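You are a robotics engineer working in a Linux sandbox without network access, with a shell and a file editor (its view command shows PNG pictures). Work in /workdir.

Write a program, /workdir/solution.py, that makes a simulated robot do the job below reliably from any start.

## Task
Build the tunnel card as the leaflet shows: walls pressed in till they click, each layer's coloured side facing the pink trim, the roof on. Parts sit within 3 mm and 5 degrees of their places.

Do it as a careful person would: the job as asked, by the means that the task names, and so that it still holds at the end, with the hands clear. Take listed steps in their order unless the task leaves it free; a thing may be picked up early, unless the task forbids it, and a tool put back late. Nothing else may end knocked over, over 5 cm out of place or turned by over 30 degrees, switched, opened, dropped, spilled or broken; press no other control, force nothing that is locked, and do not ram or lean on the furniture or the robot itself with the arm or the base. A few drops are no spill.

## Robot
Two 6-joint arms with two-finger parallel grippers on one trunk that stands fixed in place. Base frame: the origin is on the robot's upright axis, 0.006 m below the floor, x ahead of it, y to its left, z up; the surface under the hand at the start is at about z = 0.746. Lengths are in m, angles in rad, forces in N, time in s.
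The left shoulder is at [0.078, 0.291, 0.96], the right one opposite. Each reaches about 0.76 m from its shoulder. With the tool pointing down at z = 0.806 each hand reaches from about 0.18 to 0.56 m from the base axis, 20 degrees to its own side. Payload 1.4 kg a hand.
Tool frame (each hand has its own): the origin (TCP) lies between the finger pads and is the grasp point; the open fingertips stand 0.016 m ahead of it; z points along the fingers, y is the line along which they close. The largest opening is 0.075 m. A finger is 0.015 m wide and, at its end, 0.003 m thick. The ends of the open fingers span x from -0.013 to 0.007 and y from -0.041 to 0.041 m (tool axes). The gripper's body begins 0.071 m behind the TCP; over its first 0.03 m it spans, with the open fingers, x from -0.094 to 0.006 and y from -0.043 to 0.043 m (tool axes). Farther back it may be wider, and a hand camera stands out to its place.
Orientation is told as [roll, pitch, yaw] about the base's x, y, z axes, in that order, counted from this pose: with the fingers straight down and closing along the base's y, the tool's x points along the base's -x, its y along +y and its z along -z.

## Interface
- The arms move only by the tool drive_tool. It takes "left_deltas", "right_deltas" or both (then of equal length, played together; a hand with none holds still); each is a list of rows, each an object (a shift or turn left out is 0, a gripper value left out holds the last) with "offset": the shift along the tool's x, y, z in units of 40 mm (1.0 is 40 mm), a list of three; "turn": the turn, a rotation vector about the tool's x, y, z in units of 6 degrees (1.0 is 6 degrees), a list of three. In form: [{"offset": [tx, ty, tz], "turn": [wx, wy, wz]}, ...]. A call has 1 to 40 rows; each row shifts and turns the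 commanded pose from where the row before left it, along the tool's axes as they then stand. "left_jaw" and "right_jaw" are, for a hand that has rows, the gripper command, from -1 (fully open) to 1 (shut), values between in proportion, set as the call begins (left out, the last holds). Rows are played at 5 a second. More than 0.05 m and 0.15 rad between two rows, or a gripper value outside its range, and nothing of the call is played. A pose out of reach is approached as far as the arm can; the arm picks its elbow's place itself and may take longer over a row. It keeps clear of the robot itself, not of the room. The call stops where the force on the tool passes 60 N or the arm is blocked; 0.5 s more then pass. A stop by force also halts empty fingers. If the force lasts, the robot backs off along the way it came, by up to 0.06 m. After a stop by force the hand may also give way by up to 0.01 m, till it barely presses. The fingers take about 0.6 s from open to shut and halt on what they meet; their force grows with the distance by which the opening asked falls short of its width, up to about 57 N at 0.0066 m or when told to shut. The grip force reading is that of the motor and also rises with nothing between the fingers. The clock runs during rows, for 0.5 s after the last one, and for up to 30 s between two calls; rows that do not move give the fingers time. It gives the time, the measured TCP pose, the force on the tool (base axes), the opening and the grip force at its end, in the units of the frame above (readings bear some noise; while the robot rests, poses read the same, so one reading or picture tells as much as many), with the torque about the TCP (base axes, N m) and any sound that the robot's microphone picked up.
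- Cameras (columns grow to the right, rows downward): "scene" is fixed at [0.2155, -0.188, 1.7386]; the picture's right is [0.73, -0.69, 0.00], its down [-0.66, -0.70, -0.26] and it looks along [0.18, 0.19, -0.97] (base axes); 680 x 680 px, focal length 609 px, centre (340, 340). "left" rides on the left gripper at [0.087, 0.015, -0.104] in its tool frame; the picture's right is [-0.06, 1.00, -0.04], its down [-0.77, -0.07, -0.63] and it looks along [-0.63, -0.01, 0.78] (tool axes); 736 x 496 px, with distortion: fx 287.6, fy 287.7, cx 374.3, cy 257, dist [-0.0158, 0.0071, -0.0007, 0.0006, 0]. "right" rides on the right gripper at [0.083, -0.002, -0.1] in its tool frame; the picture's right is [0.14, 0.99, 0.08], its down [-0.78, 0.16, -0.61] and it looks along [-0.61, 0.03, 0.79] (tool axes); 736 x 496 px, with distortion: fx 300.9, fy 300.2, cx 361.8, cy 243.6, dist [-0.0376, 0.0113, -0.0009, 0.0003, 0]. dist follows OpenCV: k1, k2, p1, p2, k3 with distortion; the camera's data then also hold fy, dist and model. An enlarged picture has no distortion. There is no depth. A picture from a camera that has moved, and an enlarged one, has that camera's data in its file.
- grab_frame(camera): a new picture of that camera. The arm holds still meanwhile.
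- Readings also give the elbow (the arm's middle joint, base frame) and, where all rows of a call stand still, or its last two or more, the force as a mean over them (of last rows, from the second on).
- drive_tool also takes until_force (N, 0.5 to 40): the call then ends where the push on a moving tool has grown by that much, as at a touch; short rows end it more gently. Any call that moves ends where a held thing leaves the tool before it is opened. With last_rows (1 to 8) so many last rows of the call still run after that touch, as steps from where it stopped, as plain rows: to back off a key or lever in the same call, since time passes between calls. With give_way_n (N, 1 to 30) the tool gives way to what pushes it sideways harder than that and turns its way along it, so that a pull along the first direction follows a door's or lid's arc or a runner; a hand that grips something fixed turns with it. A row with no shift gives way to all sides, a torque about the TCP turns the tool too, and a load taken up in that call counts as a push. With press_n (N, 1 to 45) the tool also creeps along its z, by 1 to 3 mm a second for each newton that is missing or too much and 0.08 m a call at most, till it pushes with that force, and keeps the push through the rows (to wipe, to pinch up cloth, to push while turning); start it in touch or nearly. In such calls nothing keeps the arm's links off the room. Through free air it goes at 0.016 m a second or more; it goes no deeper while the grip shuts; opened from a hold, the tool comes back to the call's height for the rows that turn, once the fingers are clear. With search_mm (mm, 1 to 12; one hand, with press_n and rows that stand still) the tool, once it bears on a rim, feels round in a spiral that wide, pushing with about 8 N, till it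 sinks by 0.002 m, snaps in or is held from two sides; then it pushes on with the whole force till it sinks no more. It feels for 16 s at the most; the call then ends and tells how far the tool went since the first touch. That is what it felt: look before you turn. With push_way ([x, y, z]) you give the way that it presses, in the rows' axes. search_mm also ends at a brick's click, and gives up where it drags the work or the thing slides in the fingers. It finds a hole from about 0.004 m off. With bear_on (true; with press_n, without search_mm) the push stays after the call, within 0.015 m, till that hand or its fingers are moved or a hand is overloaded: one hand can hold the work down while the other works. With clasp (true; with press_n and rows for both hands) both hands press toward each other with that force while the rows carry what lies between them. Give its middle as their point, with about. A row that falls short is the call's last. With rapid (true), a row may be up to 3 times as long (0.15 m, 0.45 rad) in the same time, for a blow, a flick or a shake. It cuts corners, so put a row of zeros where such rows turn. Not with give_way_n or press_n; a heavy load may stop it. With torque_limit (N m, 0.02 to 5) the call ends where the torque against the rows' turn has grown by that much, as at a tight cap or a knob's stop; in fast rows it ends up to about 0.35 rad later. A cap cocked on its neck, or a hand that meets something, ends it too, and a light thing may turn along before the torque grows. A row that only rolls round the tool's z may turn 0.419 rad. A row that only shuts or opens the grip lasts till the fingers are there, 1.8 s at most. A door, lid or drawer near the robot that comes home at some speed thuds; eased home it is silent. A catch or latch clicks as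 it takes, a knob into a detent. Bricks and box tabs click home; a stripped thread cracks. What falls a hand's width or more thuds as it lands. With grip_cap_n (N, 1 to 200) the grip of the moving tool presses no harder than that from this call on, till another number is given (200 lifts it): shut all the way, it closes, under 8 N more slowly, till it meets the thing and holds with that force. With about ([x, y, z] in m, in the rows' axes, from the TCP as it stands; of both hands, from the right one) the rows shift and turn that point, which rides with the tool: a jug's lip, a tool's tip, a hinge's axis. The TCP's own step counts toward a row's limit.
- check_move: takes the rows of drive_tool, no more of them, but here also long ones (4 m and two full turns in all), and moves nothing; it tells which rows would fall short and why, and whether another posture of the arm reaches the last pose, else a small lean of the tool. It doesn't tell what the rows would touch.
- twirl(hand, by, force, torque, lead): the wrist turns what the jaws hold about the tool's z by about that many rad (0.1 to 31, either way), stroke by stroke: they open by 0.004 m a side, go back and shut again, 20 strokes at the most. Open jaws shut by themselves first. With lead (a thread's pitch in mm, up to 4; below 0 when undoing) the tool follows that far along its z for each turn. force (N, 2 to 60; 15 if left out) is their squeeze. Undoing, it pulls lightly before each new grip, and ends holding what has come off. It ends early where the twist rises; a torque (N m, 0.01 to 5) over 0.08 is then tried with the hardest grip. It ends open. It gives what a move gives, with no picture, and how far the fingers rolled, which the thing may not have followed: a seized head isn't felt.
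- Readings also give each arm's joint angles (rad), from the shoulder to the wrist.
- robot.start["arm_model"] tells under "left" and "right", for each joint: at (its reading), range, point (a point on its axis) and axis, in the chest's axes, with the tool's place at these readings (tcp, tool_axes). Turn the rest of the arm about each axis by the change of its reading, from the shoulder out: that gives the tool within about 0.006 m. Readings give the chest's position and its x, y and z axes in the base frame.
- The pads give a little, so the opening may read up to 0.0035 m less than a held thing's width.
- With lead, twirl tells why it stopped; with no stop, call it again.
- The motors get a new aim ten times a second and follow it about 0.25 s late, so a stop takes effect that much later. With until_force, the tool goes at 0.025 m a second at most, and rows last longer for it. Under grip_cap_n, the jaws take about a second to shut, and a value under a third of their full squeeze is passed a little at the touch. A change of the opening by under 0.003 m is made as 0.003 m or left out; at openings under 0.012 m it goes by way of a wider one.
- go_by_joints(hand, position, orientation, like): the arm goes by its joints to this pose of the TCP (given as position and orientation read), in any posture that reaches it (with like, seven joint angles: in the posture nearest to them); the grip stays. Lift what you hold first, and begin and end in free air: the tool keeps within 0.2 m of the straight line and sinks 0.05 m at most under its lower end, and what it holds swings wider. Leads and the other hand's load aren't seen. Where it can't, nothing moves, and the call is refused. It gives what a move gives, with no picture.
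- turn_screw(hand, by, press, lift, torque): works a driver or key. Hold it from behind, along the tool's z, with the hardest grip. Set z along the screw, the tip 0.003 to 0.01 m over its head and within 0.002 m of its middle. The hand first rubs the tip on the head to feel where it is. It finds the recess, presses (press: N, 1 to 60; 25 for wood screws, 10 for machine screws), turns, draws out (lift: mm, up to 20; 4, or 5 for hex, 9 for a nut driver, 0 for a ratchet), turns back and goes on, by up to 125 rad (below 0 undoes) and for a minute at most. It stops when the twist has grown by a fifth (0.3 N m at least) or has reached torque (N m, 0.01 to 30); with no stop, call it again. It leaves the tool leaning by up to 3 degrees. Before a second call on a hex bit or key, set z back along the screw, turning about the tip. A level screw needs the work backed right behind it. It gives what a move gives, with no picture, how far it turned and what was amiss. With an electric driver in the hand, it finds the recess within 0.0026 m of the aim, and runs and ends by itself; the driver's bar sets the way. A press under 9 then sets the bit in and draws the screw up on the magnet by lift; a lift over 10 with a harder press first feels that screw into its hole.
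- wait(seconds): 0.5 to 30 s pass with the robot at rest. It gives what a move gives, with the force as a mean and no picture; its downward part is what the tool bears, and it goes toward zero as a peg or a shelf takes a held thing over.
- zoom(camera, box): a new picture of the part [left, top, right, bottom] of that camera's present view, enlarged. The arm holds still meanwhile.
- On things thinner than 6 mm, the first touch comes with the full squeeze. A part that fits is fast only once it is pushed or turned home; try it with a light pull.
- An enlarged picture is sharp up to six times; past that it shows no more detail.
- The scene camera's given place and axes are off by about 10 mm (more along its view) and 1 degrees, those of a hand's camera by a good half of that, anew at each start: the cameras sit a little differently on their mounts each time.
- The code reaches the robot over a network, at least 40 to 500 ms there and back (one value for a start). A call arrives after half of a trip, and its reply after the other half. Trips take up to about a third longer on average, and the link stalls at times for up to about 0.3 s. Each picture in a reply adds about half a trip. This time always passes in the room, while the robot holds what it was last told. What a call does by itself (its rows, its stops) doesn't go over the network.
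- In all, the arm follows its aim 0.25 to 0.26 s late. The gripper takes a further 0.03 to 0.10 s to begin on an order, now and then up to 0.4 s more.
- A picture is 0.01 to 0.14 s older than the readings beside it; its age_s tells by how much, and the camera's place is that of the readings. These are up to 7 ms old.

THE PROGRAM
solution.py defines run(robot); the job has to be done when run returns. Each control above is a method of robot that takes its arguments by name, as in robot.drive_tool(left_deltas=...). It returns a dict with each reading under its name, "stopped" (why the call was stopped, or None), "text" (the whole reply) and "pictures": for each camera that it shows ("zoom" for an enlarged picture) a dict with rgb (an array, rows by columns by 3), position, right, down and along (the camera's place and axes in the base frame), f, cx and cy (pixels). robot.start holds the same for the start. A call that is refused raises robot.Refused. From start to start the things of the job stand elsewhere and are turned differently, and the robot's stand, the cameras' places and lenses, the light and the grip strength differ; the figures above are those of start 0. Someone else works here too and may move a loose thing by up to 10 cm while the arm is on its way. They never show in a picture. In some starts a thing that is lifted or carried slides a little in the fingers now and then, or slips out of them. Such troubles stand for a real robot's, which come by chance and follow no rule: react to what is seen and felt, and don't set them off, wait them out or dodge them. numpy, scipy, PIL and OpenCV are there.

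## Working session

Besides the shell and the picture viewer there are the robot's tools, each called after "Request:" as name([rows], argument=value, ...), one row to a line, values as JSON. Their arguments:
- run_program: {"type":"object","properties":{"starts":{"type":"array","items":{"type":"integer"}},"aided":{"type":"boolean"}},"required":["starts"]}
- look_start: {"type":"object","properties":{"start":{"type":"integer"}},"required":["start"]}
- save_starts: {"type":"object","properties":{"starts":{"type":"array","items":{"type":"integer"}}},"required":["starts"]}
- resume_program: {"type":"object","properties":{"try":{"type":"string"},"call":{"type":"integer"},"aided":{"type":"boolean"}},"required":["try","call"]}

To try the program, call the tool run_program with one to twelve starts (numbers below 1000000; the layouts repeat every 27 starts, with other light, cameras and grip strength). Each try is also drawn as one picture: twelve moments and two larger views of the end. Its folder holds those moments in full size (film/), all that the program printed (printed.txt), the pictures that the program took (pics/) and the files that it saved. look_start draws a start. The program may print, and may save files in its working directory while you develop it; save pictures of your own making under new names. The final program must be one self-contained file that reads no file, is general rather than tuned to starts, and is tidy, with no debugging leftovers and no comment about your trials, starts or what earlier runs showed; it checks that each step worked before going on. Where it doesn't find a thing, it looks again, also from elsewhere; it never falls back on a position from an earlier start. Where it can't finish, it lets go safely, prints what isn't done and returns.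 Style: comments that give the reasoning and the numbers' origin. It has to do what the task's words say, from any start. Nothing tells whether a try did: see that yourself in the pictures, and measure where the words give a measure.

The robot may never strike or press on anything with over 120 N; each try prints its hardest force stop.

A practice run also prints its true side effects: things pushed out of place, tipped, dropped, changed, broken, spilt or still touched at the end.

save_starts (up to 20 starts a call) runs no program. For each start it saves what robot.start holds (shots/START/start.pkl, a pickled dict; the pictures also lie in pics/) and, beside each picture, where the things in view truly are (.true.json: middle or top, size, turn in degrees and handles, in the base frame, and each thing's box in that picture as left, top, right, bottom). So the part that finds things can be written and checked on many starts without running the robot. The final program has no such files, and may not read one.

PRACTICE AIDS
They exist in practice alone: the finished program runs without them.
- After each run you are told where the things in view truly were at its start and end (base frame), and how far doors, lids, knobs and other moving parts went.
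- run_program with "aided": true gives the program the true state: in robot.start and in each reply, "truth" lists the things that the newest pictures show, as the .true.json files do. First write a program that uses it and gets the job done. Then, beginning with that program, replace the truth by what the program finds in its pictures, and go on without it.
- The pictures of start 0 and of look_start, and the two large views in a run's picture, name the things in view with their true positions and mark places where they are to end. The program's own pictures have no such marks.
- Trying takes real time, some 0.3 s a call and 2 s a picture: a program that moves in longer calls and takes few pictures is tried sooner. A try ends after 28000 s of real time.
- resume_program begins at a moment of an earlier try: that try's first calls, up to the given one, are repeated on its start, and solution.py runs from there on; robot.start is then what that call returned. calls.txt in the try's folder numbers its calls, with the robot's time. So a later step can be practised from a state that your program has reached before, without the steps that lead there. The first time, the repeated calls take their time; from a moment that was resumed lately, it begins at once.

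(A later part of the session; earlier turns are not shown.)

```bash
cd /workdir && cat src/i_job.py
```

```text
# ---------------------------------------------------------------------------------------------
# Handling the parts
# ---------------------------------------------------------------------------------------------

def hold(arm, part, grasp):
    """Note that the fingers have shut on the part, which squares it between them."""
    slip = step_between(part.T @ grasp.T, arm.tool()) * [1, 0, 1, 0, 1, 0]
    arm.held, arm.width, arm.grip = part, grasp.width, inverse(stepped(grasp.T, slip))
    part.T = arm.tool() @ arm.grip


def gripping(arm):
    """The pads give, so the opening reads up to a millimetre or two less than the part is wide."""
    width = arm.width * arm.cell.scale
    return max(width - 3.5, 0.9) < arm.opening() < width + 2


def check_hold(arm):
    if not gripping(arm):
        raise Trouble(f"the {arm.held.name} is not in the fingers")


def take(cell, part, arm, grasp, T, P):
    """Take the part, which lies at P, with the tool at T, and lift it clear of its stand."""
    part.T, offset = P, inverse(P) @ T
    cell.travel(arm, approach(T), gape(grasp))
    if not still_there(cell, part, [cell.glance(arm)]):
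        raise Trouble(f"the {part.name} has been moved")
    T = part.T @ offset
    arm.move(shifted(T, 0.6 * (approach(T) - T)[:3, 3]), T, pace=8)
    arm.settle(T)
    askew = not np.allclose(offset, grasp.T, atol=0.01)
    arm.set_jaws(0, grip_cap_n=10 if askew else 200)
    LOG('closed', arm.opening(), SIX(inverse(T) @ arm.tool()))  # DEV
    hold(arm, part, grasp)
    arm.move(shifted(T, 24 * UP), pace=6)
    if askew:
        arm.set_jaws(0, grip_cap_n=200)
    check_hold(arm)


def let_go(arm):
    """Open a little, draw the fingers off and open wide."""
    arm.held = None
    arm.set_jaws(min(arm.width + 8, 75))
    arm.move(shifted(arm.tool(), 12 * UP), approach(arm.tool()), pace=8)


def watch(cell, arm, views):
    """Measure in pictures from both hands where the held part and the tunnel are."""
    part = arm.held
    check_hold(arm)
    measure_tunnel(cell, list(views.values()))
    # A held part can slide and swivel between the pads. Mostly it stays flat against them, but
    # a layer may also hang bent by some degrees.
    for mm, degrees, searches in (((4, 0.5, 5), (0.4, 2, 0.4), 2), ((6, 0.7, 7), (3, 4, 3), 6)):
        part.expect(arm.tool() @ arm.grip, mm, degrees, inverse(arm.grip))
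        if locate(part, list(views.values()), cell.bodies(), cell.random, 0.72, searches) > 0.66:
            break
    found = refine(cell, list(views.values()), part)
    for each, view in views.items():
        cell.pin(each, view.T)
    LOG('watch', part.name, found, SIX(inverse(mouth(cell, part)) @ part.T), 'slid', SIX(inverse(arm.tool() @ arm.grip) @ part.T), 'base', SIX(cell.base.T)[[0, 1, 5]])  # DEV
    SNAP('watch ' + part.name, views.values(), cell.bodies())  # DEV
    return found > 0.55


def close_ups(cell, part):
    """Enlarged pictures of the held part and what is under it, from hands that have moved
    little since they last saw the board."""
    zone = carry(part.T, np.r_[part.shape.hull, part.shape.hull - 22 * UP])
    views = {arm: cell.photograph(arm.name, arm.camera(), zone) for arm in cell.arms}
    for arm, view in views.items():
        view.expect(view.T, 0.7, 0.25)
        fit([view], cell.bodies(), [cell.board, cell.base, *cell.built()[:2]], [view])
        cell.pin(arm, view.T)
    return views


def remeasure_grip(cell, arm, views):
    if not watch(cell, arm, views):
        raise Trouble(f"the {arm.held.name} is not to be seen in the fingers")
    arm.grip = inverse(arm.tool()) @ arm.held.T


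def hand_over(cell, giver, place, grasp):
    part, taker = giver.held, cell.other(giver)
    cell.travel(giver, place @ inverse(giver.grip))
    view = look_from(cell, taker, carry(place, 50 * UP), 300, 35, -55 * taker.side)
    remeasure_grip(cell, giver, {taker: view, giver: cell.glance(giver)})
    T = part.T @ grasp.T
    cell.travel(taker, approach(T), gape(grasp))
    cell.glance(taker)
    taker.move(T, pace=8)
    taker.settle(T)
    taker.set_jaws(0, grip_cap_n=200)
    hold(taker, part, grasp)
    check_hold(taker)
    let_go(giver)
    check_hold(taker)
    park(cell, giver)
    return taker


def mouth(cell, part):
    """The pose at which the part's foot is just about to enter its slot, grooves or pockets."""
    return shifted(cell.seat(part), part.rim * UP)


def steer(arm, goal, down, gain, pace=4):
    """Lower the held part, and take away a share of its error beside the goal's upright line.
    Gives its new step from the goal."""
    off = step_between(goal, arm.tool() @ arm.grip)
    off = np.r_[off[:2] * (1 - gain), off[2] - down, off[3:] * (1 - gain)]
    arm.move(stepped(goal, off) @ inverse(arm.grip), pace=pace, nudge=True)
    check_hold(arm)
    return step_between(goal, arm.held.T)


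def foot_errors(part, off):
    """How far a small step takes each point of the part's foot."""
    return off[:3] + np.cross(off[3:], part.shape.hull[part.shape.hull[:, 2] == 0])


def peck(arm, goal):
    """Lower the part in small steps, steering it over its opening. The joints stick and slip by
    about as much as the parts have play, so it may land on the rim. Then it lags behind or,
    if it is a layer, bows and skids aside. Tells whether it seems to have gone in."""
    part, waited = arm.held, 0
    off = step_between(goal, part.T)
    aim = off[2]
    while off[2] > (-5.5 if part.kind == "layer" else -3.5):
        miss = (np.abs(foot_errors(part, off)).max(0)[:2] / part.play).max()
        wait = miss > 1 + max(off[2] - 2, 0) and off[2] > 0.8 and waited < 5
        down = 0 if wait else max(1.6, off[2] - 4)
        off = steer(arm, goal, down, 0.7 if off[2] > 0.3 else 0.2)
        aim, waited = aim - down, waited + wait
        LOG('  peck', round(aim, 1), off / [1, 1, 1, DEG, DEG, DEG], arm.cell.state[arm.name + '_force'])  # DEV
        if (aim < -3 and off[2] - aim > 3.5) or (off[2] < 0 and abs(off[0]) > 2.3):
            return False
    return True


def thread(cell, arm):
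    """Bring the held part over its place and start it in. After a miss it is lifted off again:
    rubbing it about on the rim would only drag the loose base along."""
    part, observer = arm.held, cell.other(arm)

    def over(height):
        return shifted(mouth(cell, part), height * UP) @ inverse(arm.grip)

    for _ in range(3):
        height = next((h for h in (28, 22) if arm.joints_for(over(h))[1] > 3), 16)
        cell.travel(arm, over(height))
        check_hold(arm)
        target = mouth(cell, part)[:3, 3] * [1, 1, 0.8] + 15 * UP
        view = look_from(cell, observer, target, 280, 35, 55 * arm.side)
        remeasure_grip(cell, arm, {observer: view, arm: cell.glance(arm)})
        if np.linalg.norm(step_between(mouth(cell, part), part.T)[:2]) < 15:
            break
        park(cell, observer)
    for attempt in range(12):
        arm.move(over(7), pace=5)
        if attempt % 2 == 0:
            remeasure_grip(cell, arm, close_ups(cell, part))
        # If the pictures mislead by a few tenths, aiming a little beside the mark makes up for it.
        scatter = cell.random.normal(size=6) * min(attempt, 6) * [0.08, 0.08, 0, 0, 0, 0.001]
        if peck(arm, stepped(mouth(cell, part), scatter)) and watch(cell, arm, close_ups(cell, part)):
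            errors = foot_errors(part, step_between(mouth(cell, part), part.T))
            if errors[:, 2].max() < -2 and np.abs(errors[:, 0]).max() < 1.8:
                LOG('IN', part.name, attempt)  # DEV
                return
        arm.move(shifted(arm.tool(), 8 * UP), pace=5, nudge=True)
    raise Trouble(f"the {part.name} did not go in")


def slide_down(cell, arm, height):
    """Lower a part that has entered till it is so far short of its seat. A layer buckles under
    about 4 N, so one that catches in its grooves is not pushed on: let go, it slides by itself."""
    goal = shifted(cell.seat(arm.held), height * UP)
    aim = step_between(goal, arm.tool() @ arm.grip)[2]
    while aim > 0:
        off = steer(arm, goal, min(7, aim), 0.5)
        aim = max(aim - 7, 0)
        LOG('  down', round(aim, 1), off / [1, 1, 1, DEG, DEG, DEG], cell.state[arm.name + '_force'])  # DEV
        if off[2] - aim > 6 or abs(off[0]) > 2.5:
            LOG('CAUGHT', arm.held.name, off[2] + height)  # DEV
            return arm.move(shifted(goal, (off[2] + 1) * UP) @ inverse(arm.grip), pace=4)


def press_home(cell, arm, clicks):
    """Push the held wall down till it clicks. The arm gives about 1 mm for each newton, and
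    push fits take 38 N at most."""
    seat, pushed = cell.seat(arm.held), 0
    while cell.clicks == clicks and pushed < 60 and cell.state[arm.name + "_force"][2] < 50:
        off = steer(arm, seat, 4, 0, pace=2.1)
        pushed += 4
        LOG('  press', pushed, off / [1, 1, 1, DEG, DEG, DEG], cell.state[arm.name + '_force'])  # DEV
    arm.move(arm.tool())
    if cell.clicks == clicks:
        raise Trouble(f"the {arm.held.name} did not click")


def check_seat(cell, part, views):
    """See that a part that was let go has come to rest at its seat."""
    fall = max(step_between(cell.seat(part), part.T)[2], 0)
    part.T = cell.seat(part)
    measure_tunnel(cell, views)
    part.expect(cell.seat(part), (0.7, 0.7, 2 + fall / 2), 0.7)
    locate(part, views, cell.bodies(), cell.random, 0.72)
    found = refine(cell, views, part)
    off = step_between(cell.base.T @ part.place, part.T)
    LOG('PLACED', part.name, found, off / [1, 1, 1, DEG, DEG, DEG], 'base', SIX(cell.base.T)[[0, 1, 5]])  # DEV
    SNAP('placed ' + part.name, views, cell.bodies())  # DEV
    part.placed = found > 0.5 and np.linalg.norm(off[:3]) < 2.5 and np.linalg.norm(off[3:]) < 3 * DEG
    if not part.placed:
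        raise Trouble(f"the {part.name} is not in its place")


def put_in(cell, arm):
    part, clicks = arm.held, cell.clicks
    thread(cell, arm)
    if part.kind == "wall":
        press_home(cell, arm, clicks)
    else:
        slide_down(cell, arm, release_height(cell, arm, part, inverse(arm.grip), arm.width))
    let_go(arm)
    check_seat(cell, part, [cell.glance(each) for each in cell.arms])


def install(cell, part):
    arm = next((arm for arm in cell.arms if arm.held), None)
    if arm is None:
        way, handover = plan(cell, part)
        arm = way[0]
        park(cell, cell.other(arm))
        take(cell, part, *way)
        if handover:
            arm = hand_over(cell, arm, *handover)
    put_in(cell, arm)


def recover(cell, part):
    """After a mishap: get the hands clear and see where the part is now."""
    for arm in cell.arms:
        if arm.held and not gripping(arm):
            let_go(arm)
        elif arm.held:
            depth = -step_between(mouth(cell, part), part.T)[2]
            arm.move(shifted(arm.tool(), max(depth + 10, 0) * UP), pace=6)
    for arm in cell.arms:
        if not arm.held:
            park(cell, arm)
    if not any(arm.held for arm in cell.arms):
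        cell.robot.grab_frame(camera="scene")  # DEV
        if part.T[2, 3] > 12: raise ValueError('dropped')  # DEV
        x, y = part.T[:2, 3]
        arm = cell.arms[int(y < 0)]
        views = [look_from(cell, arm, (x, y, 0), 360, tilt, towards * arm.side, 70)
                 for tilt, towards in ((5, 0), (20, 20), (20, -50))]
        part.T = shifted(levelled(part.T), 8 * UP * (part.kind == "roof"))
        found = hunt(part, views, cell.bodies(), 100, 48)
        SNAP('hunted ' + part.name, views, cell.bodies())  # DEV
        if found < 0.55:
            raise Trouble(f"the {part.name} is not to be found")


def build(cell):
    survey(cell)
    for part in cell.parts:
        for attempt in range(3):
            try:
                install(cell, part)
                break
            except Trouble as trouble:
                LOG('TROUBLE', trouble)  # DEV
                print(trouble)
                recover(cell, part)
        else:
            raise Trouble("gave up")
    for arm in cell.arms:
        park(cell, arm)


def run(robot):
    robot = Spy(robot)  # DEV
    cell = Cell(robot)
    DEV['cell'] = cell  # DEV
    try:
        build(cell)
    except Exception:
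        LOG(traceback.format_exc()); print(traceback.format_exc()[-200:])  # DEV
```

```bash
cd /workdir && cat src/d_vision.py
```

```text
# ---------------------------------------------------------------------------------------------
# Seeing. The parts' edges are laid over the pictures and the poses of parts and cameras are
# adjusted till they agree. The board is the reference, so no reading of the arms enters.
# ---------------------------------------------------------------------------------------------

class Body:
    """Something with a pose on the board, and with what is expected of that pose."""

    def __init__(self, T, shape=None, name=""):
        self.shape, self.name = shape, name
        self.expect(T, 5, 3)

    def expect(self, T, mm, degrees, pivot=np.eye(4)):
        """Start from T, which may be off by so much along and about the body's own axes, or
        those of a pivot on it. The slack's columns are these six steps."""
        self.T = self.expected = T
        sizes = np.r_[np.broadcast_to(mm, 3), np.broadcast_to(degrees, 3) * DEG]
        self.slack = motion(pivot, np.zeros(3)) * sizes


class View(Body):
    """A picture, freed of its distortion, and its camera's pose (x right, y down, z ahead)."""

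    def __init__(self, T, data):
        super().__init__(T)
        rgb, self.f = data["rgb"], np.array([data["f"], data.get("fy", data["f"])])
        self.centre = np.array([data["cx"], data["cy"]]) - 0.5      # counted from pixel middles
        self.size = np.array(rgb.shape[1::-1])
        self.usable = np.zeros(rgb.shape[:2], np.uint8)
        self.usable[4:-4, 4:-4] = 1
        if data.get("dist") is not None:
            K = np.diag([*self.f, 1.0])
            K[:2, 2] = self.centre
            u, v = cv2.initUndistortRectifyMap(K, np.array(data["dist"], float), None, K,
                                               tuple(self.size), cv2.CV_32F)
            rgb = cv2.remap(rgb, u, v, cv2.INTER_CUBIC, borderMode=cv2.BORDER_REPLICATE)
            self.usable &= cv2.remap(self.usable, u, v, cv2.INTER_NEAREST)
        self.rgb = cv2.GaussianBlur(rgb.astype(np.float32), (0, 0), 0.6)
        self.edge_maps = {}
        self.src = data.get("src")  # DEV

    def project(self, p):
        return p[..., :2] / np.maximum(p[..., 2:], 5) * self.f + self.centre

    def pixel(self, uv):
        """Row and column; what lies outside falls on the rim, which is never usable."""
        uv = np.clip(uv + 0.5, 0, self.size - 1).astype(np.intp)
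        return uv[..., 1], uv[..., 0]

    def cover(self, centres, radii):
        """Leave out where these balls are seen: the robot is in the way there."""
        centres = carry(inverse(self.T), centres)
        ahead = centres[:, 2] > radii + 15
        centres, radii = centres[ahead], radii[ahead]
        sizes = self.f[0] * (radii + 2) * np.linalg.norm(centres, axis=1) / centres[:, 2] ** 2
        for (u, v), size in zip(self.project(centres), sizes):
            cv2.circle(self.usable, (int(u), int(v)), int(size), 0, -1)

    def edge_map(self, blur):
        """For eight directions, how near each pixel is to a clear edge across that direction."""
        if blur not in self.edge_maps:
            smooth = cv2.GaussianBlur(self.rgb, (0, 0), 0.8)
            gx, gy = (cv2.Sobel(smooth, cv2.CV_32F, *d, scale=1 / 8) for d in ((1, 0), (0, 1)))
            a, b = (gx * gx - gy * gy).sum(2), (2 * gx * gy).sum(2)
            power = np.hypot(a, b)
            layers = []
            for angle in np.arange(8) * np.pi / 4:
                along = np.maximum((a * np.cos(angle) + b * np.sin(angle)) / (power + 60), 0)
                near = cv2.dilate(np.float32(along ** 2 * self.usable), np.ones((blur | 1,) * 2))
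                layers.append(cv2.GaussianBlur(near, (0, 0), blur / 2))
            layers = np.stack(layers, 2)
            self.edge_maps[blur] = (layers - 0.5 * layers.mean(2, keepdims=True)) \
                * self.usable[..., None]
        return self.edge_maps[blur]


def hidden(points, eye, bodies):
    """Which points (board axes) have one of the bodies between them and the eye."""
    ray = unit(eye - points)
    result = np.zeros(len(points), bool)
    for body in bodies:
        p = carry(inverse(body.T), points)[:, None]
        d = 1 / (ray @ body.T[:3, :3] + 1e-9)[:, None]
        a = (body.shape.boxes[:, :3] + 0.05 - p) * d
        b = (body.shape.boxes[:, 3:] - 0.05 - p) * d
        enter, leave = np.minimum(a, b).max(2), np.maximum(a, b).min(2)
        short = enter < np.linalg.norm(eye - points, axis=1)[:, None]
        result |= ((enter < leave) & (leave > 0) & short).any(1)
    return result


def edge_points(body, view, bodies, gap=7):
    """Points every few pixels on the body's visible edges: place in the body's axes, the
    edge's normal in the picture, and the edge's number."""
    e = body.shape.edges
    M = inverse(view.T) @ body.T
    eye = inverse(M)[:3, 3]
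    run = e[:, 3:6] - e[:, :3]
    length = np.linalg.norm(run, axis=1)
    # Points are laid densely in space and then thinned to even gaps in the picture.
    count = np.ceil(length / np.clip(length / 40, 0.6, 2.5)).astype(int)
    which = np.repeat(np.arange(len(e)), count)
    first = np.cumsum(count) - count
    dp = (run / count[:, None])[which]
    p = e[which, :3] + dp * (np.arange(len(which)) - first[which] + 0.5)[:, None]
    pc = carry(M, p)
    uv = view.project(pc)
    duv = view.project(carry(M, p + dp / 2)) - view.project(carry(M, p - dp / 2))
    pixels = np.minimum(np.linalg.norm(duv, axis=1), 50)
    gone = np.cumsum(pixels)
    gone -= (gone - pixels)[first][which]
    left = gone[first + count - 1][which] - gone
    gaps = gap * (1 + 1.5 * e[which, 12:].any(1))
    keep = np.floor((gone - left) / 2 / gaps) > np.floor(((gone - left) / 2 - pixels) / gaps)
    keep &= (np.minimum(gone - pixels / 2, left + pixels / 2) > 1.5) & (pc[:, 2] > 20)
    keep &= view.usable[view.pixel(uv)] > 0
    p, uv, normal, which = p[keep], uv[keep], unit(duv[keep, ::-1] * [1, -1]), which[keep]
    sight = unit(eye - p)
    keep = np.maximum((sight * e[which, 6:9]).sum(1), (sight * e[which, 9:12]).sum(1)) > 0.03
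    apart = view.project(carry(M, p + e[which, 13:] * [1, 0, 0])) - uv
    keep &= (e[which, 13] == 0) | (np.abs((apart * normal).sum(1)) > 2)
    keep[keep] = ~hidden(carry(body.T, p[keep]), view.T[:3, 3], bodies)
    return p[keep], normal[keep], which[keep]


def find_edges(view, uv, normal, line, reach):
    """How far along its normal the picture's edge lies from each point, and how clear it is."""
    s = np.arange(-reach - 4, reach + 4.1, 0.5)
    along = normal[:, ::-1] * [-1, 1]
    profile = 0
    for side in (-1.3, 0, 1.3):
        at = uv + along * side * (1 + line[:, None])
        at = np.float32(at[:, None] + normal[:, None] * s[:, None])
        profile += cv2.remap(view.rgb, at[..., 0], at[..., 1], cv2.INTER_CUBIC,
                             borderMode=cv2.BORDER_REPLICATE) / 3
    # An edge is a step in colour; a grid line is brighter than both its sides.
    step = np.linalg.norm(profile[:, 6:-2] - profile[:, 2:-6], axis=2) / 2
    grey = profile.mean(2)
    ridge = 2 * (grey[:, 4:-4] - (grey[:, :-8] + grey[:, 8:]) / 2)
    ridge = np.where(np.abs(grey[:, :-8] - grey[:, 8:]) < 20, ridge, 0)
    strength, s = np.where(line[:, None] > 0, ridge, step), s[5:-5]
    before, here, after = strength[:, :-2], strength[:, 1:-1], strength[:, 2:]
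    clear = np.maximum(here, 0) ** 2 / (here ** 2 + 8 ** 2)
    merit = (here >= before) * (here > after) * clear * np.maximum(here, 0) ** 0.3
    best = np.arange(len(uv)), (merit * np.exp(-(s / reach) ** 2)).argmax(1)
    before, here, after = before[best], here[best], after[best]
    shift = s[best[1]] + 0.25 * (after - before) / np.maximum(2 * here - before - after, 1e-3)
    return shift, clear[best] * (merit[best] > 0)


def slopes(body, view, points):
    """Where these points lie in the picture, and how far (px) a step of the body or of the
    camera moves them across their edges."""
    p, normal, _ = points
    M = inverse(view.T) @ body.T
    pc = carry(M, p)
    g = normal * view.f / pc[:, 2:]
    g = np.c_[g, -(g * pc[:, :2]).sum(1) / pc[:, 2]]
    gb = g @ M[:3, :3]
    return view.project(pc), np.c_[gb, np.cross(p, gb)], -np.c_[g, np.cross(pc, g)]


def importance(by_body, slack):
    """Weights for edge points, larger for the few that alone fix some direction of the pose."""
    J = by_body @ slack
    leverage = (J @ np.linalg.inv(J.T @ J + 100 * np.eye(6)) * J).sum(1)
    return 0.5 + 0.5 * leverage * len(J) / (leverage.sum() + 1e-9)


def fit(views, bodies, matched, free, reaches=(6, 4, 2.5, 1.5)):
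    """Adjust the poses of the free bodies and views till the edges of the matched bodies lie
    on those in the pictures. Gives, for each matched body, the share of its edges found."""
    slot = {b: slice(6 * i, 6 * i + 6) for i, b in enumerate(free)}
    hold = block_diag(*(np.linalg.inv(b.slack @ b.slack.T) for b in free))
    for reach in reaches:
        groups = [(b, v, edge_points(b, v, bodies)) for b in matched for v in views]
        groups = [group for group in groups if len(group[2][0])]
        if not groups:
            return dict.fromkeys(matched, 0.0)
        for _ in range(2):
            columns = []
            for body, view, points in groups:
                uv, by_body, by_view = slopes(body, view, points)
                line = body.shape.edges[points[2], 12]
                rows = np.zeros((len(uv), len(hold)))
                for thing, change in ((body, by_body), (view, by_view)):
                    if thing in slot:
                        rows[:, slot[thing]] = change
                columns.append((rows, by_body, np.where(line, -1, matched.index(body)),
                                *find_edges(view, uv, points[1], line, reach)))
            J, by_body, owner, shift, clear = map(np.concatenate, zip(*columns))
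            back = np.concatenate([step_between(b.T, b.expected) for b in free])
            step = np.zeros(len(hold))
            # Far-off matches lose their say. Neighbouring points err alike, so each one is
            # counted as good to a pixel only.
            for width in np.array([1, 0.7, 0.5, 0.4, 0.4]) * reach:
                weight = clear / (1 + ((shift - J @ step) / width) ** 2) ** 2
                step = np.linalg.solve(J.T @ (J * weight[:, None]) + hold,
                                       J.T @ (weight * shift) + hold @ back)
            for body in free:
                body.T = stepped(body.T, step[slot[body]])
    found, shares = (np.abs(shift - J @ step) < 1) & (clear > 0.3), {}
    for i, body in enumerate(matched):
        weight = importance(by_body[owner == i], body.slack)
        shares[body] = weight @ found[owner == i] / (weight.sum() + 5)
    return shares


def colours(view):
    """Hue (degrees) and saturation (0 to 1) of each pixel."""
    hsv = cv2.cvtColor(cv2.GaussianBlur(view.rgb, (0, 0), 1) + 4, cv2.COLOR_RGB2HSV)
    return hsv[..., 0], hsv[..., 1]


def place_by_colour(view, bodies, mm, degrees, random):
    """A first rough pose of a camera that may be far off: try many poses of the board, keep
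    those that lay its blue top and pink trim best on these colours, and narrow in on them."""
    hue, saturation = colours(view)
    blue = (np.abs(hue - 224) < 24) * np.clip((saturation - 0.17) / 0.1, 0, 1)
    pink = (np.abs((hue + 20) % 360 - 180) > 155) * np.clip((saturation - 0.25) / 0.15, 0, 1)
    maps = np.float32(np.dstack([2 * blue - 1, 2 * pink - 1]) * view.usable[..., None])
    x, y = (g.ravel() for g in np.meshgrid(np.arange(-175, 176, 17.5), np.arange(-385, 386, 17.5)))
    on_board = (np.abs(x) < 150) & (np.abs(y) < 360)
    on_base = (np.abs(x - 2) < 42) & (np.abs(y) < 78)
    tops = np.r_[bodies[0].shape.boxes, bodies[1].shape.boxes]
    tops = np.c_[(tops[:, :2] + tops[:, 3:5]) / 2, tops[:, 5]]
    trim = [(-31, y, 12) for y in range(-63, 64, 7)]
    points = np.r_[np.c_[x, y, 12 * on_base], tops, trim]
    # The base, the holders and the trim are small but they alone fix the board's long axis.
    weight = np.r_[np.where(on_base, -3, 2 * on_board - 1), [-2] * len(tops), [3] * len(trim)]
    channel = np.r_[[0] * (len(x) + len(tops)), [1] * len(trim)]
    start, mean = inverse(view.T), np.zeros(6)
    spread = np.diag(np.r_[np.broadcast_to(mm, 3), np.broadcast_to(degrees, 3) * DEG] ** 2)
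    for blur in (9, 7, 5, 4, 3, 3, 2, 2, 2, 1.5, 1.5, 1.5):
        seen = ~hidden(points, view.T[:3, 3], bodies)
        steps = random.multivariate_normal(mean, spread, 3000 if blur > 6 else 700)
        turns = start[:3, :3] @ Rotation.from_rotvec(steps[:, 3:]).as_matrix()
        p = points[seen] @ turns.transpose(0, 2, 1) + carry(start, steps[:, :3])[:, None]
        value = cv2.GaussianBlur(maps, (0, 0), blur)[(*view.pixel(view.project(p)),
                                                      channel[seen])]
        best = steps[np.argsort(value @ weight[seen])[-40:]]
        spread = 1.5 * np.cov(best.T) + 0.2 * np.outer(best.mean(0) - mean, best.mean(0) - mean)
        mean = best.mean(0)
        view.T = inverse(stepped(start, mean))


def edge_scores(body, views, bodies, poses, blur, most=140):
    """How well the body's edges, as now visible, would lie on edges at each of these poses."""
    total, count = np.zeros(len(poses)), 20
    for view in views:
        points = edge_points(body, view, bodies, gap=4)
        weight = np.cumsum(importance(slopes(body, view, points)[1], body.slack))
        chosen = np.searchsorted(weight, np.arange(0, len(weight) - 0.5, max(len(weight) / most, 1)))
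        p, normal = points[0][chosen], points[1][chosen]
        way = np.rint(np.arctan2(normal[:, 1], normal[:, 0]) / np.pi * 8).astype(int) % 8
        M = np.float32(inverse(view.T) @ poses)
        at = view.project(np.float32(p) @ M[:, :3, :3].transpose(0, 2, 1) + M[:, None, :3, 3])
        total += view.edge_map(blur)[(*view.pixel(at), way)].sum(1)
        count += len(p)
    return total / count


def search(body, views, bodies, random, blurs=(8, 6, 4, 3, 2, 2)):
    """Move the body to where its edges fit best within its slack: for errors too large for fit."""
    mean, spread = np.zeros(6), body.slack @ body.slack.T
    body.T = body.expected
    for blur in blurs:
        steps = random.multivariate_normal(mean, spread, 1500)
        poses = np.tile(np.eye(4), (len(steps), 1, 1))
        poses[:, :3, :3] = Rotation.from_rotvec(steps[:, 3:]).as_matrix()
        poses[:, :3, 3] = steps[:, :3]
        score = edge_scores(body, views, bodies, body.expected @ poses, blur)
        score -= 0.002 * (np.linalg.solve(body.slack, steps.T) ** 2).sum(0)
        best = steps[np.argsort(score)[-40:]]
        mean, spread = best.mean(0), 1.7 * np.cov(best.T)
        body.T = stepped(body.expected, best[-1])


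def locate(body, views, bodies, random, enough=0.8, searches=2):
    """Fit a body where it is expected; if that leaves edges unexplained, search round it too."""
    results = [(fit(views, bodies, [body], [body], (4, 2.5, 1.5))[body], body.T)]
    for blurs in [(3, 2, 2)] + [(6, 4, 3, 2, 2)] * (searches - 1):
        if max(found for found, _ in results) < enough:
            search(body, views, bodies, random, blurs)
            results.append((fit(views, bodies, [body], [body], (4, 2.5, 1.5))[body], body.T))
    found, body.T = max(results, key=lambda result: result[0])
    LOG('  locate', body.name, np.array([r[0] for r in results]), SIX(body.T), SIX(inverse(body.expected) @ body.T))  # DEV
    return found


def hunt(body, views, bodies, radius, degrees):
    """Look for a body all round where it was thought to be, standing on the same face."""
    start, leads = body.T, []
    patch = np.array(list(product(np.arange(-24, 25, 3.0), np.arange(-24, 25, 3.0), [0])))
    marks = np.arange(-(radius // 50), radius // 50 + 1) * 50
    for x, y, yaw in product(marks, marks, range(-degrees, degrees + 1, 6)):
        body.T = shifted(turned(start, yaw * DEG * UP), (x, y, 0))
        poses = np.tile(body.T, (len(patch), 1, 1))
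        poses[:, :3, 3] += patch
        score = edge_scores(body, views, bodies, poses, 3)
        leads.append((score.max(), poses[score.argmax()]))
    results = []
    for score, T in sorted(leads, key=lambda lead: -lead[0])[:4]:
        body.expect(T, 3, 3)
        results.append((fit(views, bodies, [body], [body], (4, 2.5, 1.5))[body], body.T))
        LOG('  hunt', body.name, score, results[-1][0], SIX(body.T))  # DEV
    found, body.T = max(results, key=lambda result: result[0])
    return found
```

```bash
cd /workdir && cat src/f_cell.py src/g_find.py
```

```text
class Cell:
    """The robot and what it knows of the board and the things on it."""

    def __init__(self, robot):
        self.robot, self.state = robot, robot.start
        self.random = np.random.default_rng(0)
        # Till it is seen, the board is taken to lie in the middle of both arms' reach.
        self.stand, self.scale = inverse(pose((460, 0, 750))), 0.96
        self.arms = [Arm(self, "left"), Arm(self, "right")]
        self.board = Body(np.eye(4), board_shape(), "board")
        self.base = Body(np.eye(4), base_shape(), "base")
        self.parts, self.clicks = [], 0
        self.sightings = []             # (arm, joint readings, its camera's pose as seen)

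    def note(self, reply):
        self.state = reply
        self.clicks += "snap" in reply["text"] or "click" in reply["text"]
        for arm in self.arms:
            if arm.held:
                arm.held.T = arm.tool() @ arm.grip
        return reply

    def other(self, arm):
        return self.arms[arm is self.arms[0]]

    def bodies(self):
        return [self.board, self.base] + self.parts

    def built(self):
        return [part for part in self.parts if part.placed]

    def seat(self, part):
        """Where the part is to end. Layers and roof go in at the walls' tops, which may lean."""
        T = self.base.T @ part.place
        walls = [wall for wall in self.built() if wall.kind == "wall"]
        if part.kind == "wall" or len(walls) < 2:
            return T
        left, right = (carry(inverse(self.base.T) @ wall.T, WALL_HEIGHT * UP) for wall in walls)
        x, y = (left + right)[:2] / 2 - (SLOT_X, 0)
        return stepped(T, (x, y, 0, 0, 0, (right[0] - left[0]) / (2 * SLOT_Y)))

    # ----- learning the arms' errors

    def calibrate(self):
        """Fit the board's place, the kit's size and both arms' errors to all sightings."""
        # How large each may be: the board lies level; the joints' zeros are off by degrees.
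        arm_slack = [3, 3, 3, .006, .006, .006, .02, .02, .02, .05, .05, .05,
                     1e-6, .001, .001, .004, .004, 1e-6, 1, 1, 1, .005, .005, .005]
        slack = np.r_[0.05, 300, 300, 30, 0.002, 0.002, 0.3, arm_slack, arm_slack]
        noise = np.array([0.6, 0.6, 0.6, 0.003, 0.003, 0.003])
        for _ in range(2):
            J, misses = (np.array(x) / noise[:, None] for x in
                         zip(*(self.sighting_error(*s) for s in self.sightings)))
            level = Rotation.from_matrix(self.stand[:3, :3]).as_rotvec()[:2]
            now = np.r_[self.scale - 0.96, 0, 0, self.stand[2, 3] + 750, level, 0,
                        np.ravel([arm.errors for arm in self.arms])]
            weight = np.ones(len(J))
            for _ in range(4):
                A, b = (J * weight[:, None, None]).reshape(-1, len(slack)), misses.ravel()
                step = np.linalg.solve(A.T @ J.reshape(A.shape) + np.diag(slack ** -2),
                                       A.T @ b - now / slack ** 2)
                weight = 1 / (1 + ((misses[..., 0] - J @ step) ** 2).mean(1) / 4)
            self.scale += step[0]
            self.stand = stepped(np.eye(4), step[1:7]) @ self.stand
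            for arm, change in zip(self.arms, step[7:].reshape(2, 4, 6)):
                arm.errors += change

    def sighting_error(self, arm, q, camera):
        """How the modelled tool moves with each unknown, and how far it is from the seen one."""
        foot = arm.foot()
        T, pivots, axes, loads = arm.chain(q + arm.joint_errors(q))
        T, pivots, axes = stepped(foot @ T, arm.errors[3]), carry(foot, pivots), axes @ foot[:3, :3].T
        joints = np.r_[np.cross(axes, T[:3, 3] - pivots).T, axes.T]
        own = np.c_[motion(foot @ pose((60, 300 * arm.side, 960)), T[:3, 3]),
                    joints, joints * loads, motion(T, T[:3, 3])]
        J = np.c_[np.r_[-camera[:3, 3], 0, 0, 0], motion(np.eye(4), T[:3, 3]),
                  own * (arm is self.arms[0]), own * (arm is self.arms[1])]
        step = step_between(T, scaled(camera, self.scale) @ inverse(arm.mount))
        return J, (step.reshape(2, 3) @ T[:3, :3].T).reshape(6, 1)

    def learn(self, arm, view):
        """Take in where a picture has shown the arm's camera to be."""
        q = arm.solve(arm.reading())[0]
        self.sightings = [s for s in self.sightings
                          if s[0] is not arm or np.abs(s[1] - q).max() > 0.05]
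        self.sightings.append((arm, q, view.T))
        kept = self.other(arm).camera()
        self.calibrate()
        self.pin(arm, view.T)
        if self.other(arm).sighted():
            self.pin(self.other(arm), kept)

    def pin(self, arm, camera):
        arm.rest = np.zeros(6)
        seen = scaled(camera, self.scale) @ inverse(arm.mount)
        arm.rest = step_between(scaled(arm.tool(), self.scale), seen)

    # ----- pictures

    def photograph(self, camera, T, points=None):
        """A picture from a camera that is at T; enlarged, if it need only show these points."""
        if points is None:
            view = View(T, self.robot.grab_frame(camera=camera)["pictures"][camera])
        else:
            whole = View(T, self.robot.start["pictures"][camera])
            uv = np.clip(whole.project(carry(inverse(T), points)), 0, whole.size)
            half = whole.size / 2 * np.clip(((np.ptp(uv, axis=0) + 20) / whole.size).max(), 0.2, 1)
            middle = np.clip((uv.min(0) + uv.max(0)) / 2, half, whole.size - half)
            box = [int(v) for v in (*(middle - half), *(middle + half))]
            view = View(T, self.robot.zoom(camera=camera, box=box)["pictures"]["zoom"])
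        for arm in self.arms:
            view.cover(*arm.balls())
        return view

    def find_board(self, view, mm, degrees):
        """Place a camera whose pose is only roughly known. Gives the share of edges found."""
        start, results = view.T, [(0, view.T)]
        while len(results) < 7 and results[-1][0] < 0.8:
            view.T = start
            place_by_colour(view, self.bodies(), mm, degrees, self.random)
            view.expect(view.T, 20, 5)
            found = fit([view], self.bodies(), [self.board, self.base], [view], (9, 6, 4, 2.5, 1.5))
            results.append((found[self.board], view.T))
        found, view.T = max(results, key=lambda result: result[0])
        return found

    def glance(self, arm):
        """A picture from a hand, with its camera placed by the board in it."""
        view = self.photograph(arm.name, arm.camera())
        view.expect(view.T, 2, 0.5)
        found = arm.sighted() and fit([view], self.bodies(), [self.board], [view])[self.board]
        if found < 0.62:
            LOG('  wide', found)  # DEV
            near, view.T = (found, view.T), arm.camera()
            slack = (10, 2) if arm.sighted() else ((25, 25, 15), 3) if self.sightings \
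                else ((45, 70, 20), (3, 3, 6))
            found, view.T = max(near, (self.find_board(view, *slack), view.T), key=lambda r: r[0])
        LOG('glance', arm.name, found, step_between(arm.camera(), view.T) / [1, 1, 1, DEG, DEG, DEG], self.scale)  # DEV
        # A true fit finds over 0.7 of the edges; one that is a grid square off, under 0.56.
        if found > 0.55:
            self.learn(arm, view)
        else:
            view.T = arm.camera()
        return view

    def calibrate_mount(self, arm):
        """The camera's given place is some millimetres off; the fingers in its picture tell how."""
        view = View(np.eye(4), self.robot.grab_frame(camera=arm.name)["pictures"][arm.name])
        fingers = Body(np.eye(4), finger_shape(arm.opening()))
        fingers.expect(inverse(arm.mount), 6, 0.6)
        search(fingers, [view], [], self.random)
        found = fit([view], [], [fingers], [fingers], (4, 3, 2, 1.5))[fingers]
        LOG('mount', arm.name, found, step_between(fingers.expected, fingers.T) / [1, 1, 1, DEG, DEG, DEG])  # DEV
        if found > 0.75:
            arm.mount = inverse(fingers.T)
        return found > 0.75

    # ----- keeping clear

    def clearance(self, arm, T, opening=None, ignore=(), beside=None, grip=None):
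        """The least gap between the hand at T, with what it holds, and all else. The other arm,
        given as balls, is kept 15 mm farther off than things are."""
        centres, radii = arm.balls(T, opening)
        if grip is not None:
            part, G = grip
            hull = carry(T @ G, part.shape.hull)
            centres, radii = np.r_[centres, hull], np.r_[radii, np.zeros(len(hull))]
            ignore = (*ignore, part)
        x, z = centres[:, 0], centres[:, 2]
        # The leaflet stands at least 15 mm behind the board and leans back by over 25 degrees.
        gaps = [z - radii, (165 - x) * 0.9 + z * 0.42 - radii]
        for body in self.bodies():
            if body not in ignore:
                p, boxes = carry(inverse(body.T), centres)[:, None], body.shape.boxes
                outside = np.maximum(np.maximum(boxes[:, :3] - p, p - boxes[:, 3:]), 0)
                gaps.append(np.sqrt((outside ** 2).sum(2).min(1)) - radii)
        if beside is not None:
            gaps.append((cdist(centres, beside[0]) - beside[1]).min(1) - radii - 15)
        return np.min(gaps)

    def travel(self, arm, goal, opening=None):
        """Move to a pose by a way that is in reach and clear of everything."""
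        start, beside = arm.tool(), self.other(arm).balls()
        grip = (arm.held, arm.grip) if arm.held else None
        widths = [arm.opening()] + ([] if opening is None else [opening])

        def room(T):
            return min(self.clearance(arm, T, w, beside=beside, grip=grip) for w in widths)

        # Less than the gap asked for is kept only close to an end that itself has less.
        ends = [(T[:3, 3], room(T), arm.joints_for(T)[1]) for T in (start, goal)]

        def free(A, B, keep):
            for T in between(A, B, 10):
                need = min(keep, *(gap - 1 + keep / 100 * np.linalg.norm(T[:3, 3] - p)
                                   for p, gap, _ in ends))
                if arm.joints_for(T)[1] < min(4, *(e[2] - 1 for e in ends)) or room(T) < need:
                    return False
            return True

        for keep, way in self.ways(arm, start, goal):
            if all(free(A, B, keep) for A, B in zip([start] + way, way + [goal])):
                LOG('travel', arm.name, keep, len(way), goal[:3, 3])  # DEV
                return arm.move(*way, goal, pace=18 if arm.held else 30, opening=opening)
        raise Trouble(f"no free way for the {arm.name} arm")

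    def ways(self, arm, start, goal):
        """The gap to keep and the poses to pass: none, then over the top, then ever wider
        detours. The wider gap allows for a part that slides down in the fingers."""
        for keep in (24, 12):
            yield keep, []
            for back, up in product((0, 40, 80), (0, 20, 45, 80, 120)):
                z = max(start[2, 3], goal[2, 3]) + up
                yield keep, [shifted(T, (-back, 0, z - T[2, 3])) for T in (start, goal)]
        q = (arm.joints_for(start)[0] + arm.joints_for(goal)[0]) / 2
        middle = scaled(arm.foot() @ arm.chain(q)[0], 1 / self.scale)
        for spread in np.linspace(0, 1, 150):
            a, b, c = self.random.normal((-30, 20 * arm.side, 50), 50, (3, 3)) * spread
            yield 12, [shifted(start, a * [0.4, 0.4, 1]), shifted(middle, 1.5 * b),
                       shifted(goal, c * [0.4, 0.4, 1])]


# ---------------------------------------------------------------------------------------------
# Finding the board and the parts
# ---------------------------------------------------------------------------------------------

def viewpoint(arm, target, distance, tilt, towards):
    """The tool pose from which the target is seen 20 degrees off the fingers' direction, that
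    is in the middle of the half of the picture that the fingers leave free."""
    T = pose(turn=pointing(tilt, towards))
    sight = T[:3, :3] @ (-np.sin(20 * DEG), 0, np.cos(20 * DEG))
    return shifted(T, np.array(target) - distance * sight - arm.camera(T)[:3, 3])


def look_from(cell, arm, target, distance, tilt, towards, room=25):
    """Go to the free viewpoint nearest to the one wished for, and take a picture."""
    beside = cell.other(arm).balls()
    changes = cell.random.normal(size=(400, 3)) * np.linspace(0, 3, 400)[:, None]
    for change in sorted(changes, key=np.linalg.norm):
        # From more than 70 degrees to the side the layers are seen only edge on.
        wish = (distance, tilt, towards) + change * (25, 8, 12)
        T = viewpoint(arm, target, *wish[:2], np.clip(wish[2], -70, 70))
        if arm.joints_for(T)[1] > 12 and cell.clearance(arm, T, 75, beside=beside) > room:
            cell.travel(arm, T, 75)
            return cell.glance(arm)
    raise Trouble(f"no viewpoint for the {arm.name} arm")


def park(cell, arm):
    """Draw the arm back to its own side, out of the other one's way."""
    T = pose((270, 300 * arm.side, 990), pointing(10, -30 * arm.side))
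    cell.travel(arm, scaled(arm.foot() @ T, 1 / cell.scale))


class Part(Body):
    """A part to be built in. place: its pose on the base. rim: how far above that place its foot
    meets the rim that it has to pass. turns: the turns that leave it looking the same."""

    def __init__(self, kind, name, stand, place):
        shape, grasps, self.rim, self.play = {
            "wall": (wall_shape(), wall_grasps(), BASE_TOP - SLOT_FLOOR, (0.5, 0.5)),
            "layer": (layer_shape(None), layer_grasps(), SLOT_FLOOR + WALL_HEIGHT - BASE_TOP, (0.45, 1.2)),
            "roof": (roof_shape(), roof_grasps(), ROOF_POCKET, (0.6, 0.6))}[kind]
        super().__init__(pose(stand), shape, name)
        self.kind, self.grasps, self.place, self.placed = kind, grasps, pose(place), False
        self.turns = [np.eye(4)] + [HALF_TURN] * (kind != "layer")


def survey(cell):
    """Look at each half of the board from several sides. This also shows how the arms err."""
    walls = [Part("wall", name, (*stand, 0), (SLOT_X, SLOT_Y * np.sign(stand[1]), SLOT_FLOOR))
             for name, stand in zip(("left wall", "right wall"), WALL_STANDS)]
    layers = [Part("layer", "layer", (*stand, 0), (SLOT_X, 0, BASE_TOP)) for stand in LAYER_STANDS]
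    roof = Part("roof", "roof", ROOF_STAND, (SLOT_X, 0, SLOT_FLOOR + WALL_HEIGHT - ROOF_POCKET))
    cell.parts = walls + layers + [roof]
    views = {}
    for arm in cell.arms:
        cell.calibrate_mount(arm)
        park(cell, arm)
    for arm in cell.arms:
        s = arm.side
        views[s] = [look_from(cell, arm, (x, y * s, 0), distance, tilt, towards * s, room)
                    for x, y, distance, tilt, towards, room in
                    ((-20, 80, 430, 15, -30, 110), (0, 200, 380, 5, 0, 90), (0, 30, 360, 25, -70, 70),
                     (0, 280, 350, 20, 20, 60), (40, 200, 340, 15, -45, 50))]
        park(cell, arm)
    for part in cell.parts:
        seen = views[np.sign(part.T[1, 3])]
        if part.kind == "layer":
            still_there(cell, part, seen)
        else:
            hunt(part, seen[1:], cell.bodies(), 50, 48 if part is roof else 18)
    # Light and cameras shift the colours, so the five are matched with the leaflet as a whole.
    faces = {layer: face_colour(cell, layer, views[1] + views[-1]) for layer in layers}
    layers = max(permutations(layers), key=lambda order: sum(
        unit(faces[layer]) @ unit(colour) for layer, (_, _, colour) in zip(order, LAYERS)))
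    for groove, (layer, (name, window, _)) in enumerate(zip(layers, LAYERS)):
        LOG('colour', name, faces[layer], layer.T[:2, 3])  # DEV
        layer.name, layer.shape = name + " layer", layer_shape(window)
        layer.place[0, 3] += GROOVE_PITCH * (2 - groove)
    cell.parts = [*walls, *layers, roof]
    SNAP('survey', views[1] + views[-1], cell.bodies())  # DEV


def face_colour(cell, layer, views):
    """The colour of the band above the layer's window, on the side towards the robot."""
    points = carry(layer.T, list(product([-1.6], range(-50, 51, 4), (82, 85))))
    samples = [np.ones((1, 3))]
    for view in views:
        at, eye = view.pixel(view.project(carry(inverse(view.T), points))), view.T[:3, 3]
        facing = unit(points - eye) @ layer.T[:3, 0] > 0.25
        samples.append(view.rgb[at][facing & ~hidden(points, eye, cell.bodies()) & (view.usable[at] > 0)])
    return np.median(np.vstack(samples), axis=0)


def still_there(cell, part, views):
    """Measure a part anew where it was last seen at rest. A layer may lean in its stand."""
    if part.kind == "layer":
        part.expect(part.T, (0.4, 1.5, 0.3), (0.2, 2, 0.3))
    else:
        part.expect(part.T, (1.5, 1.5, 0.4), (0.5, 0.5, 1))
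    found = locate(part, views, cell.bodies(), cell.random)
    SNAP('there ' + part.name, views, cell.bodies())  # DEV
    return found > 0.55


def measure_tunnel(cell, views):
    """Find where the base has crept or been pushed to, with all that is built on it."""
    base, shape = cell.base, Shape()
    for body in [base] + cell.built():
        place = np.zeros(6) if body is base else np.tile(body.place[:3, 3], 2)
        shape.edges += list(body.shape.edges + np.r_[place, np.zeros(8)])
        shape.boxes += list(body.shape.boxes + place)
    tunnel = Body(base.T, shape.done(), "tunnel")
    bodies = [cell.board, tunnel] + [part for part in cell.parts if not part.placed]
    tunnel.expect(levelled(base.T), (2, 2, 0.2), (0.1, 0.1, 1))
    found = locate(tunnel, views, bodies, cell.random, 0.72)
    if found < 0.55 and hunt(tunnel, views, bodies, 100, 30) < 0.55:
        SNAP('no tunnel', views, cell.bodies())  # DEV
        raise Trouble("the base is not to be seen")
    moved = tunnel.T @ inverse(base.T)
    for body in [base] + cell.built():
        body.T = moved @ body.T


def levelled(T):
    """The nearest pose that lies flat on the board."""
    return pose(T[:3, 3] * [1, 1, 0], UP * np.arctan2(T[1, 0], T[0, 0]))


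def refine(cell, views, part):
    """Adjust cameras, base, walls and this part together: how they lie to each other then
    comes out to about 0.2 mm, better than where any of them is."""
    walls = [wall for wall in cell.built() if wall.kind == "wall"]
    cell.base.expect(levelled(cell.base.T), (2, 2, 0.2), (0.1, 0.1, 1))
    for wall in walls:
        wall.expect(cell.seat(wall), 0.3, 0.3)
    for view in views:
        view.expect(view.T, 1, 0.3)
    things = [cell.base, *walls, part]
    return fit(views, cell.bodies(), [cell.board] + things, views + things, (4, 2.5, 1.5))[part]
```

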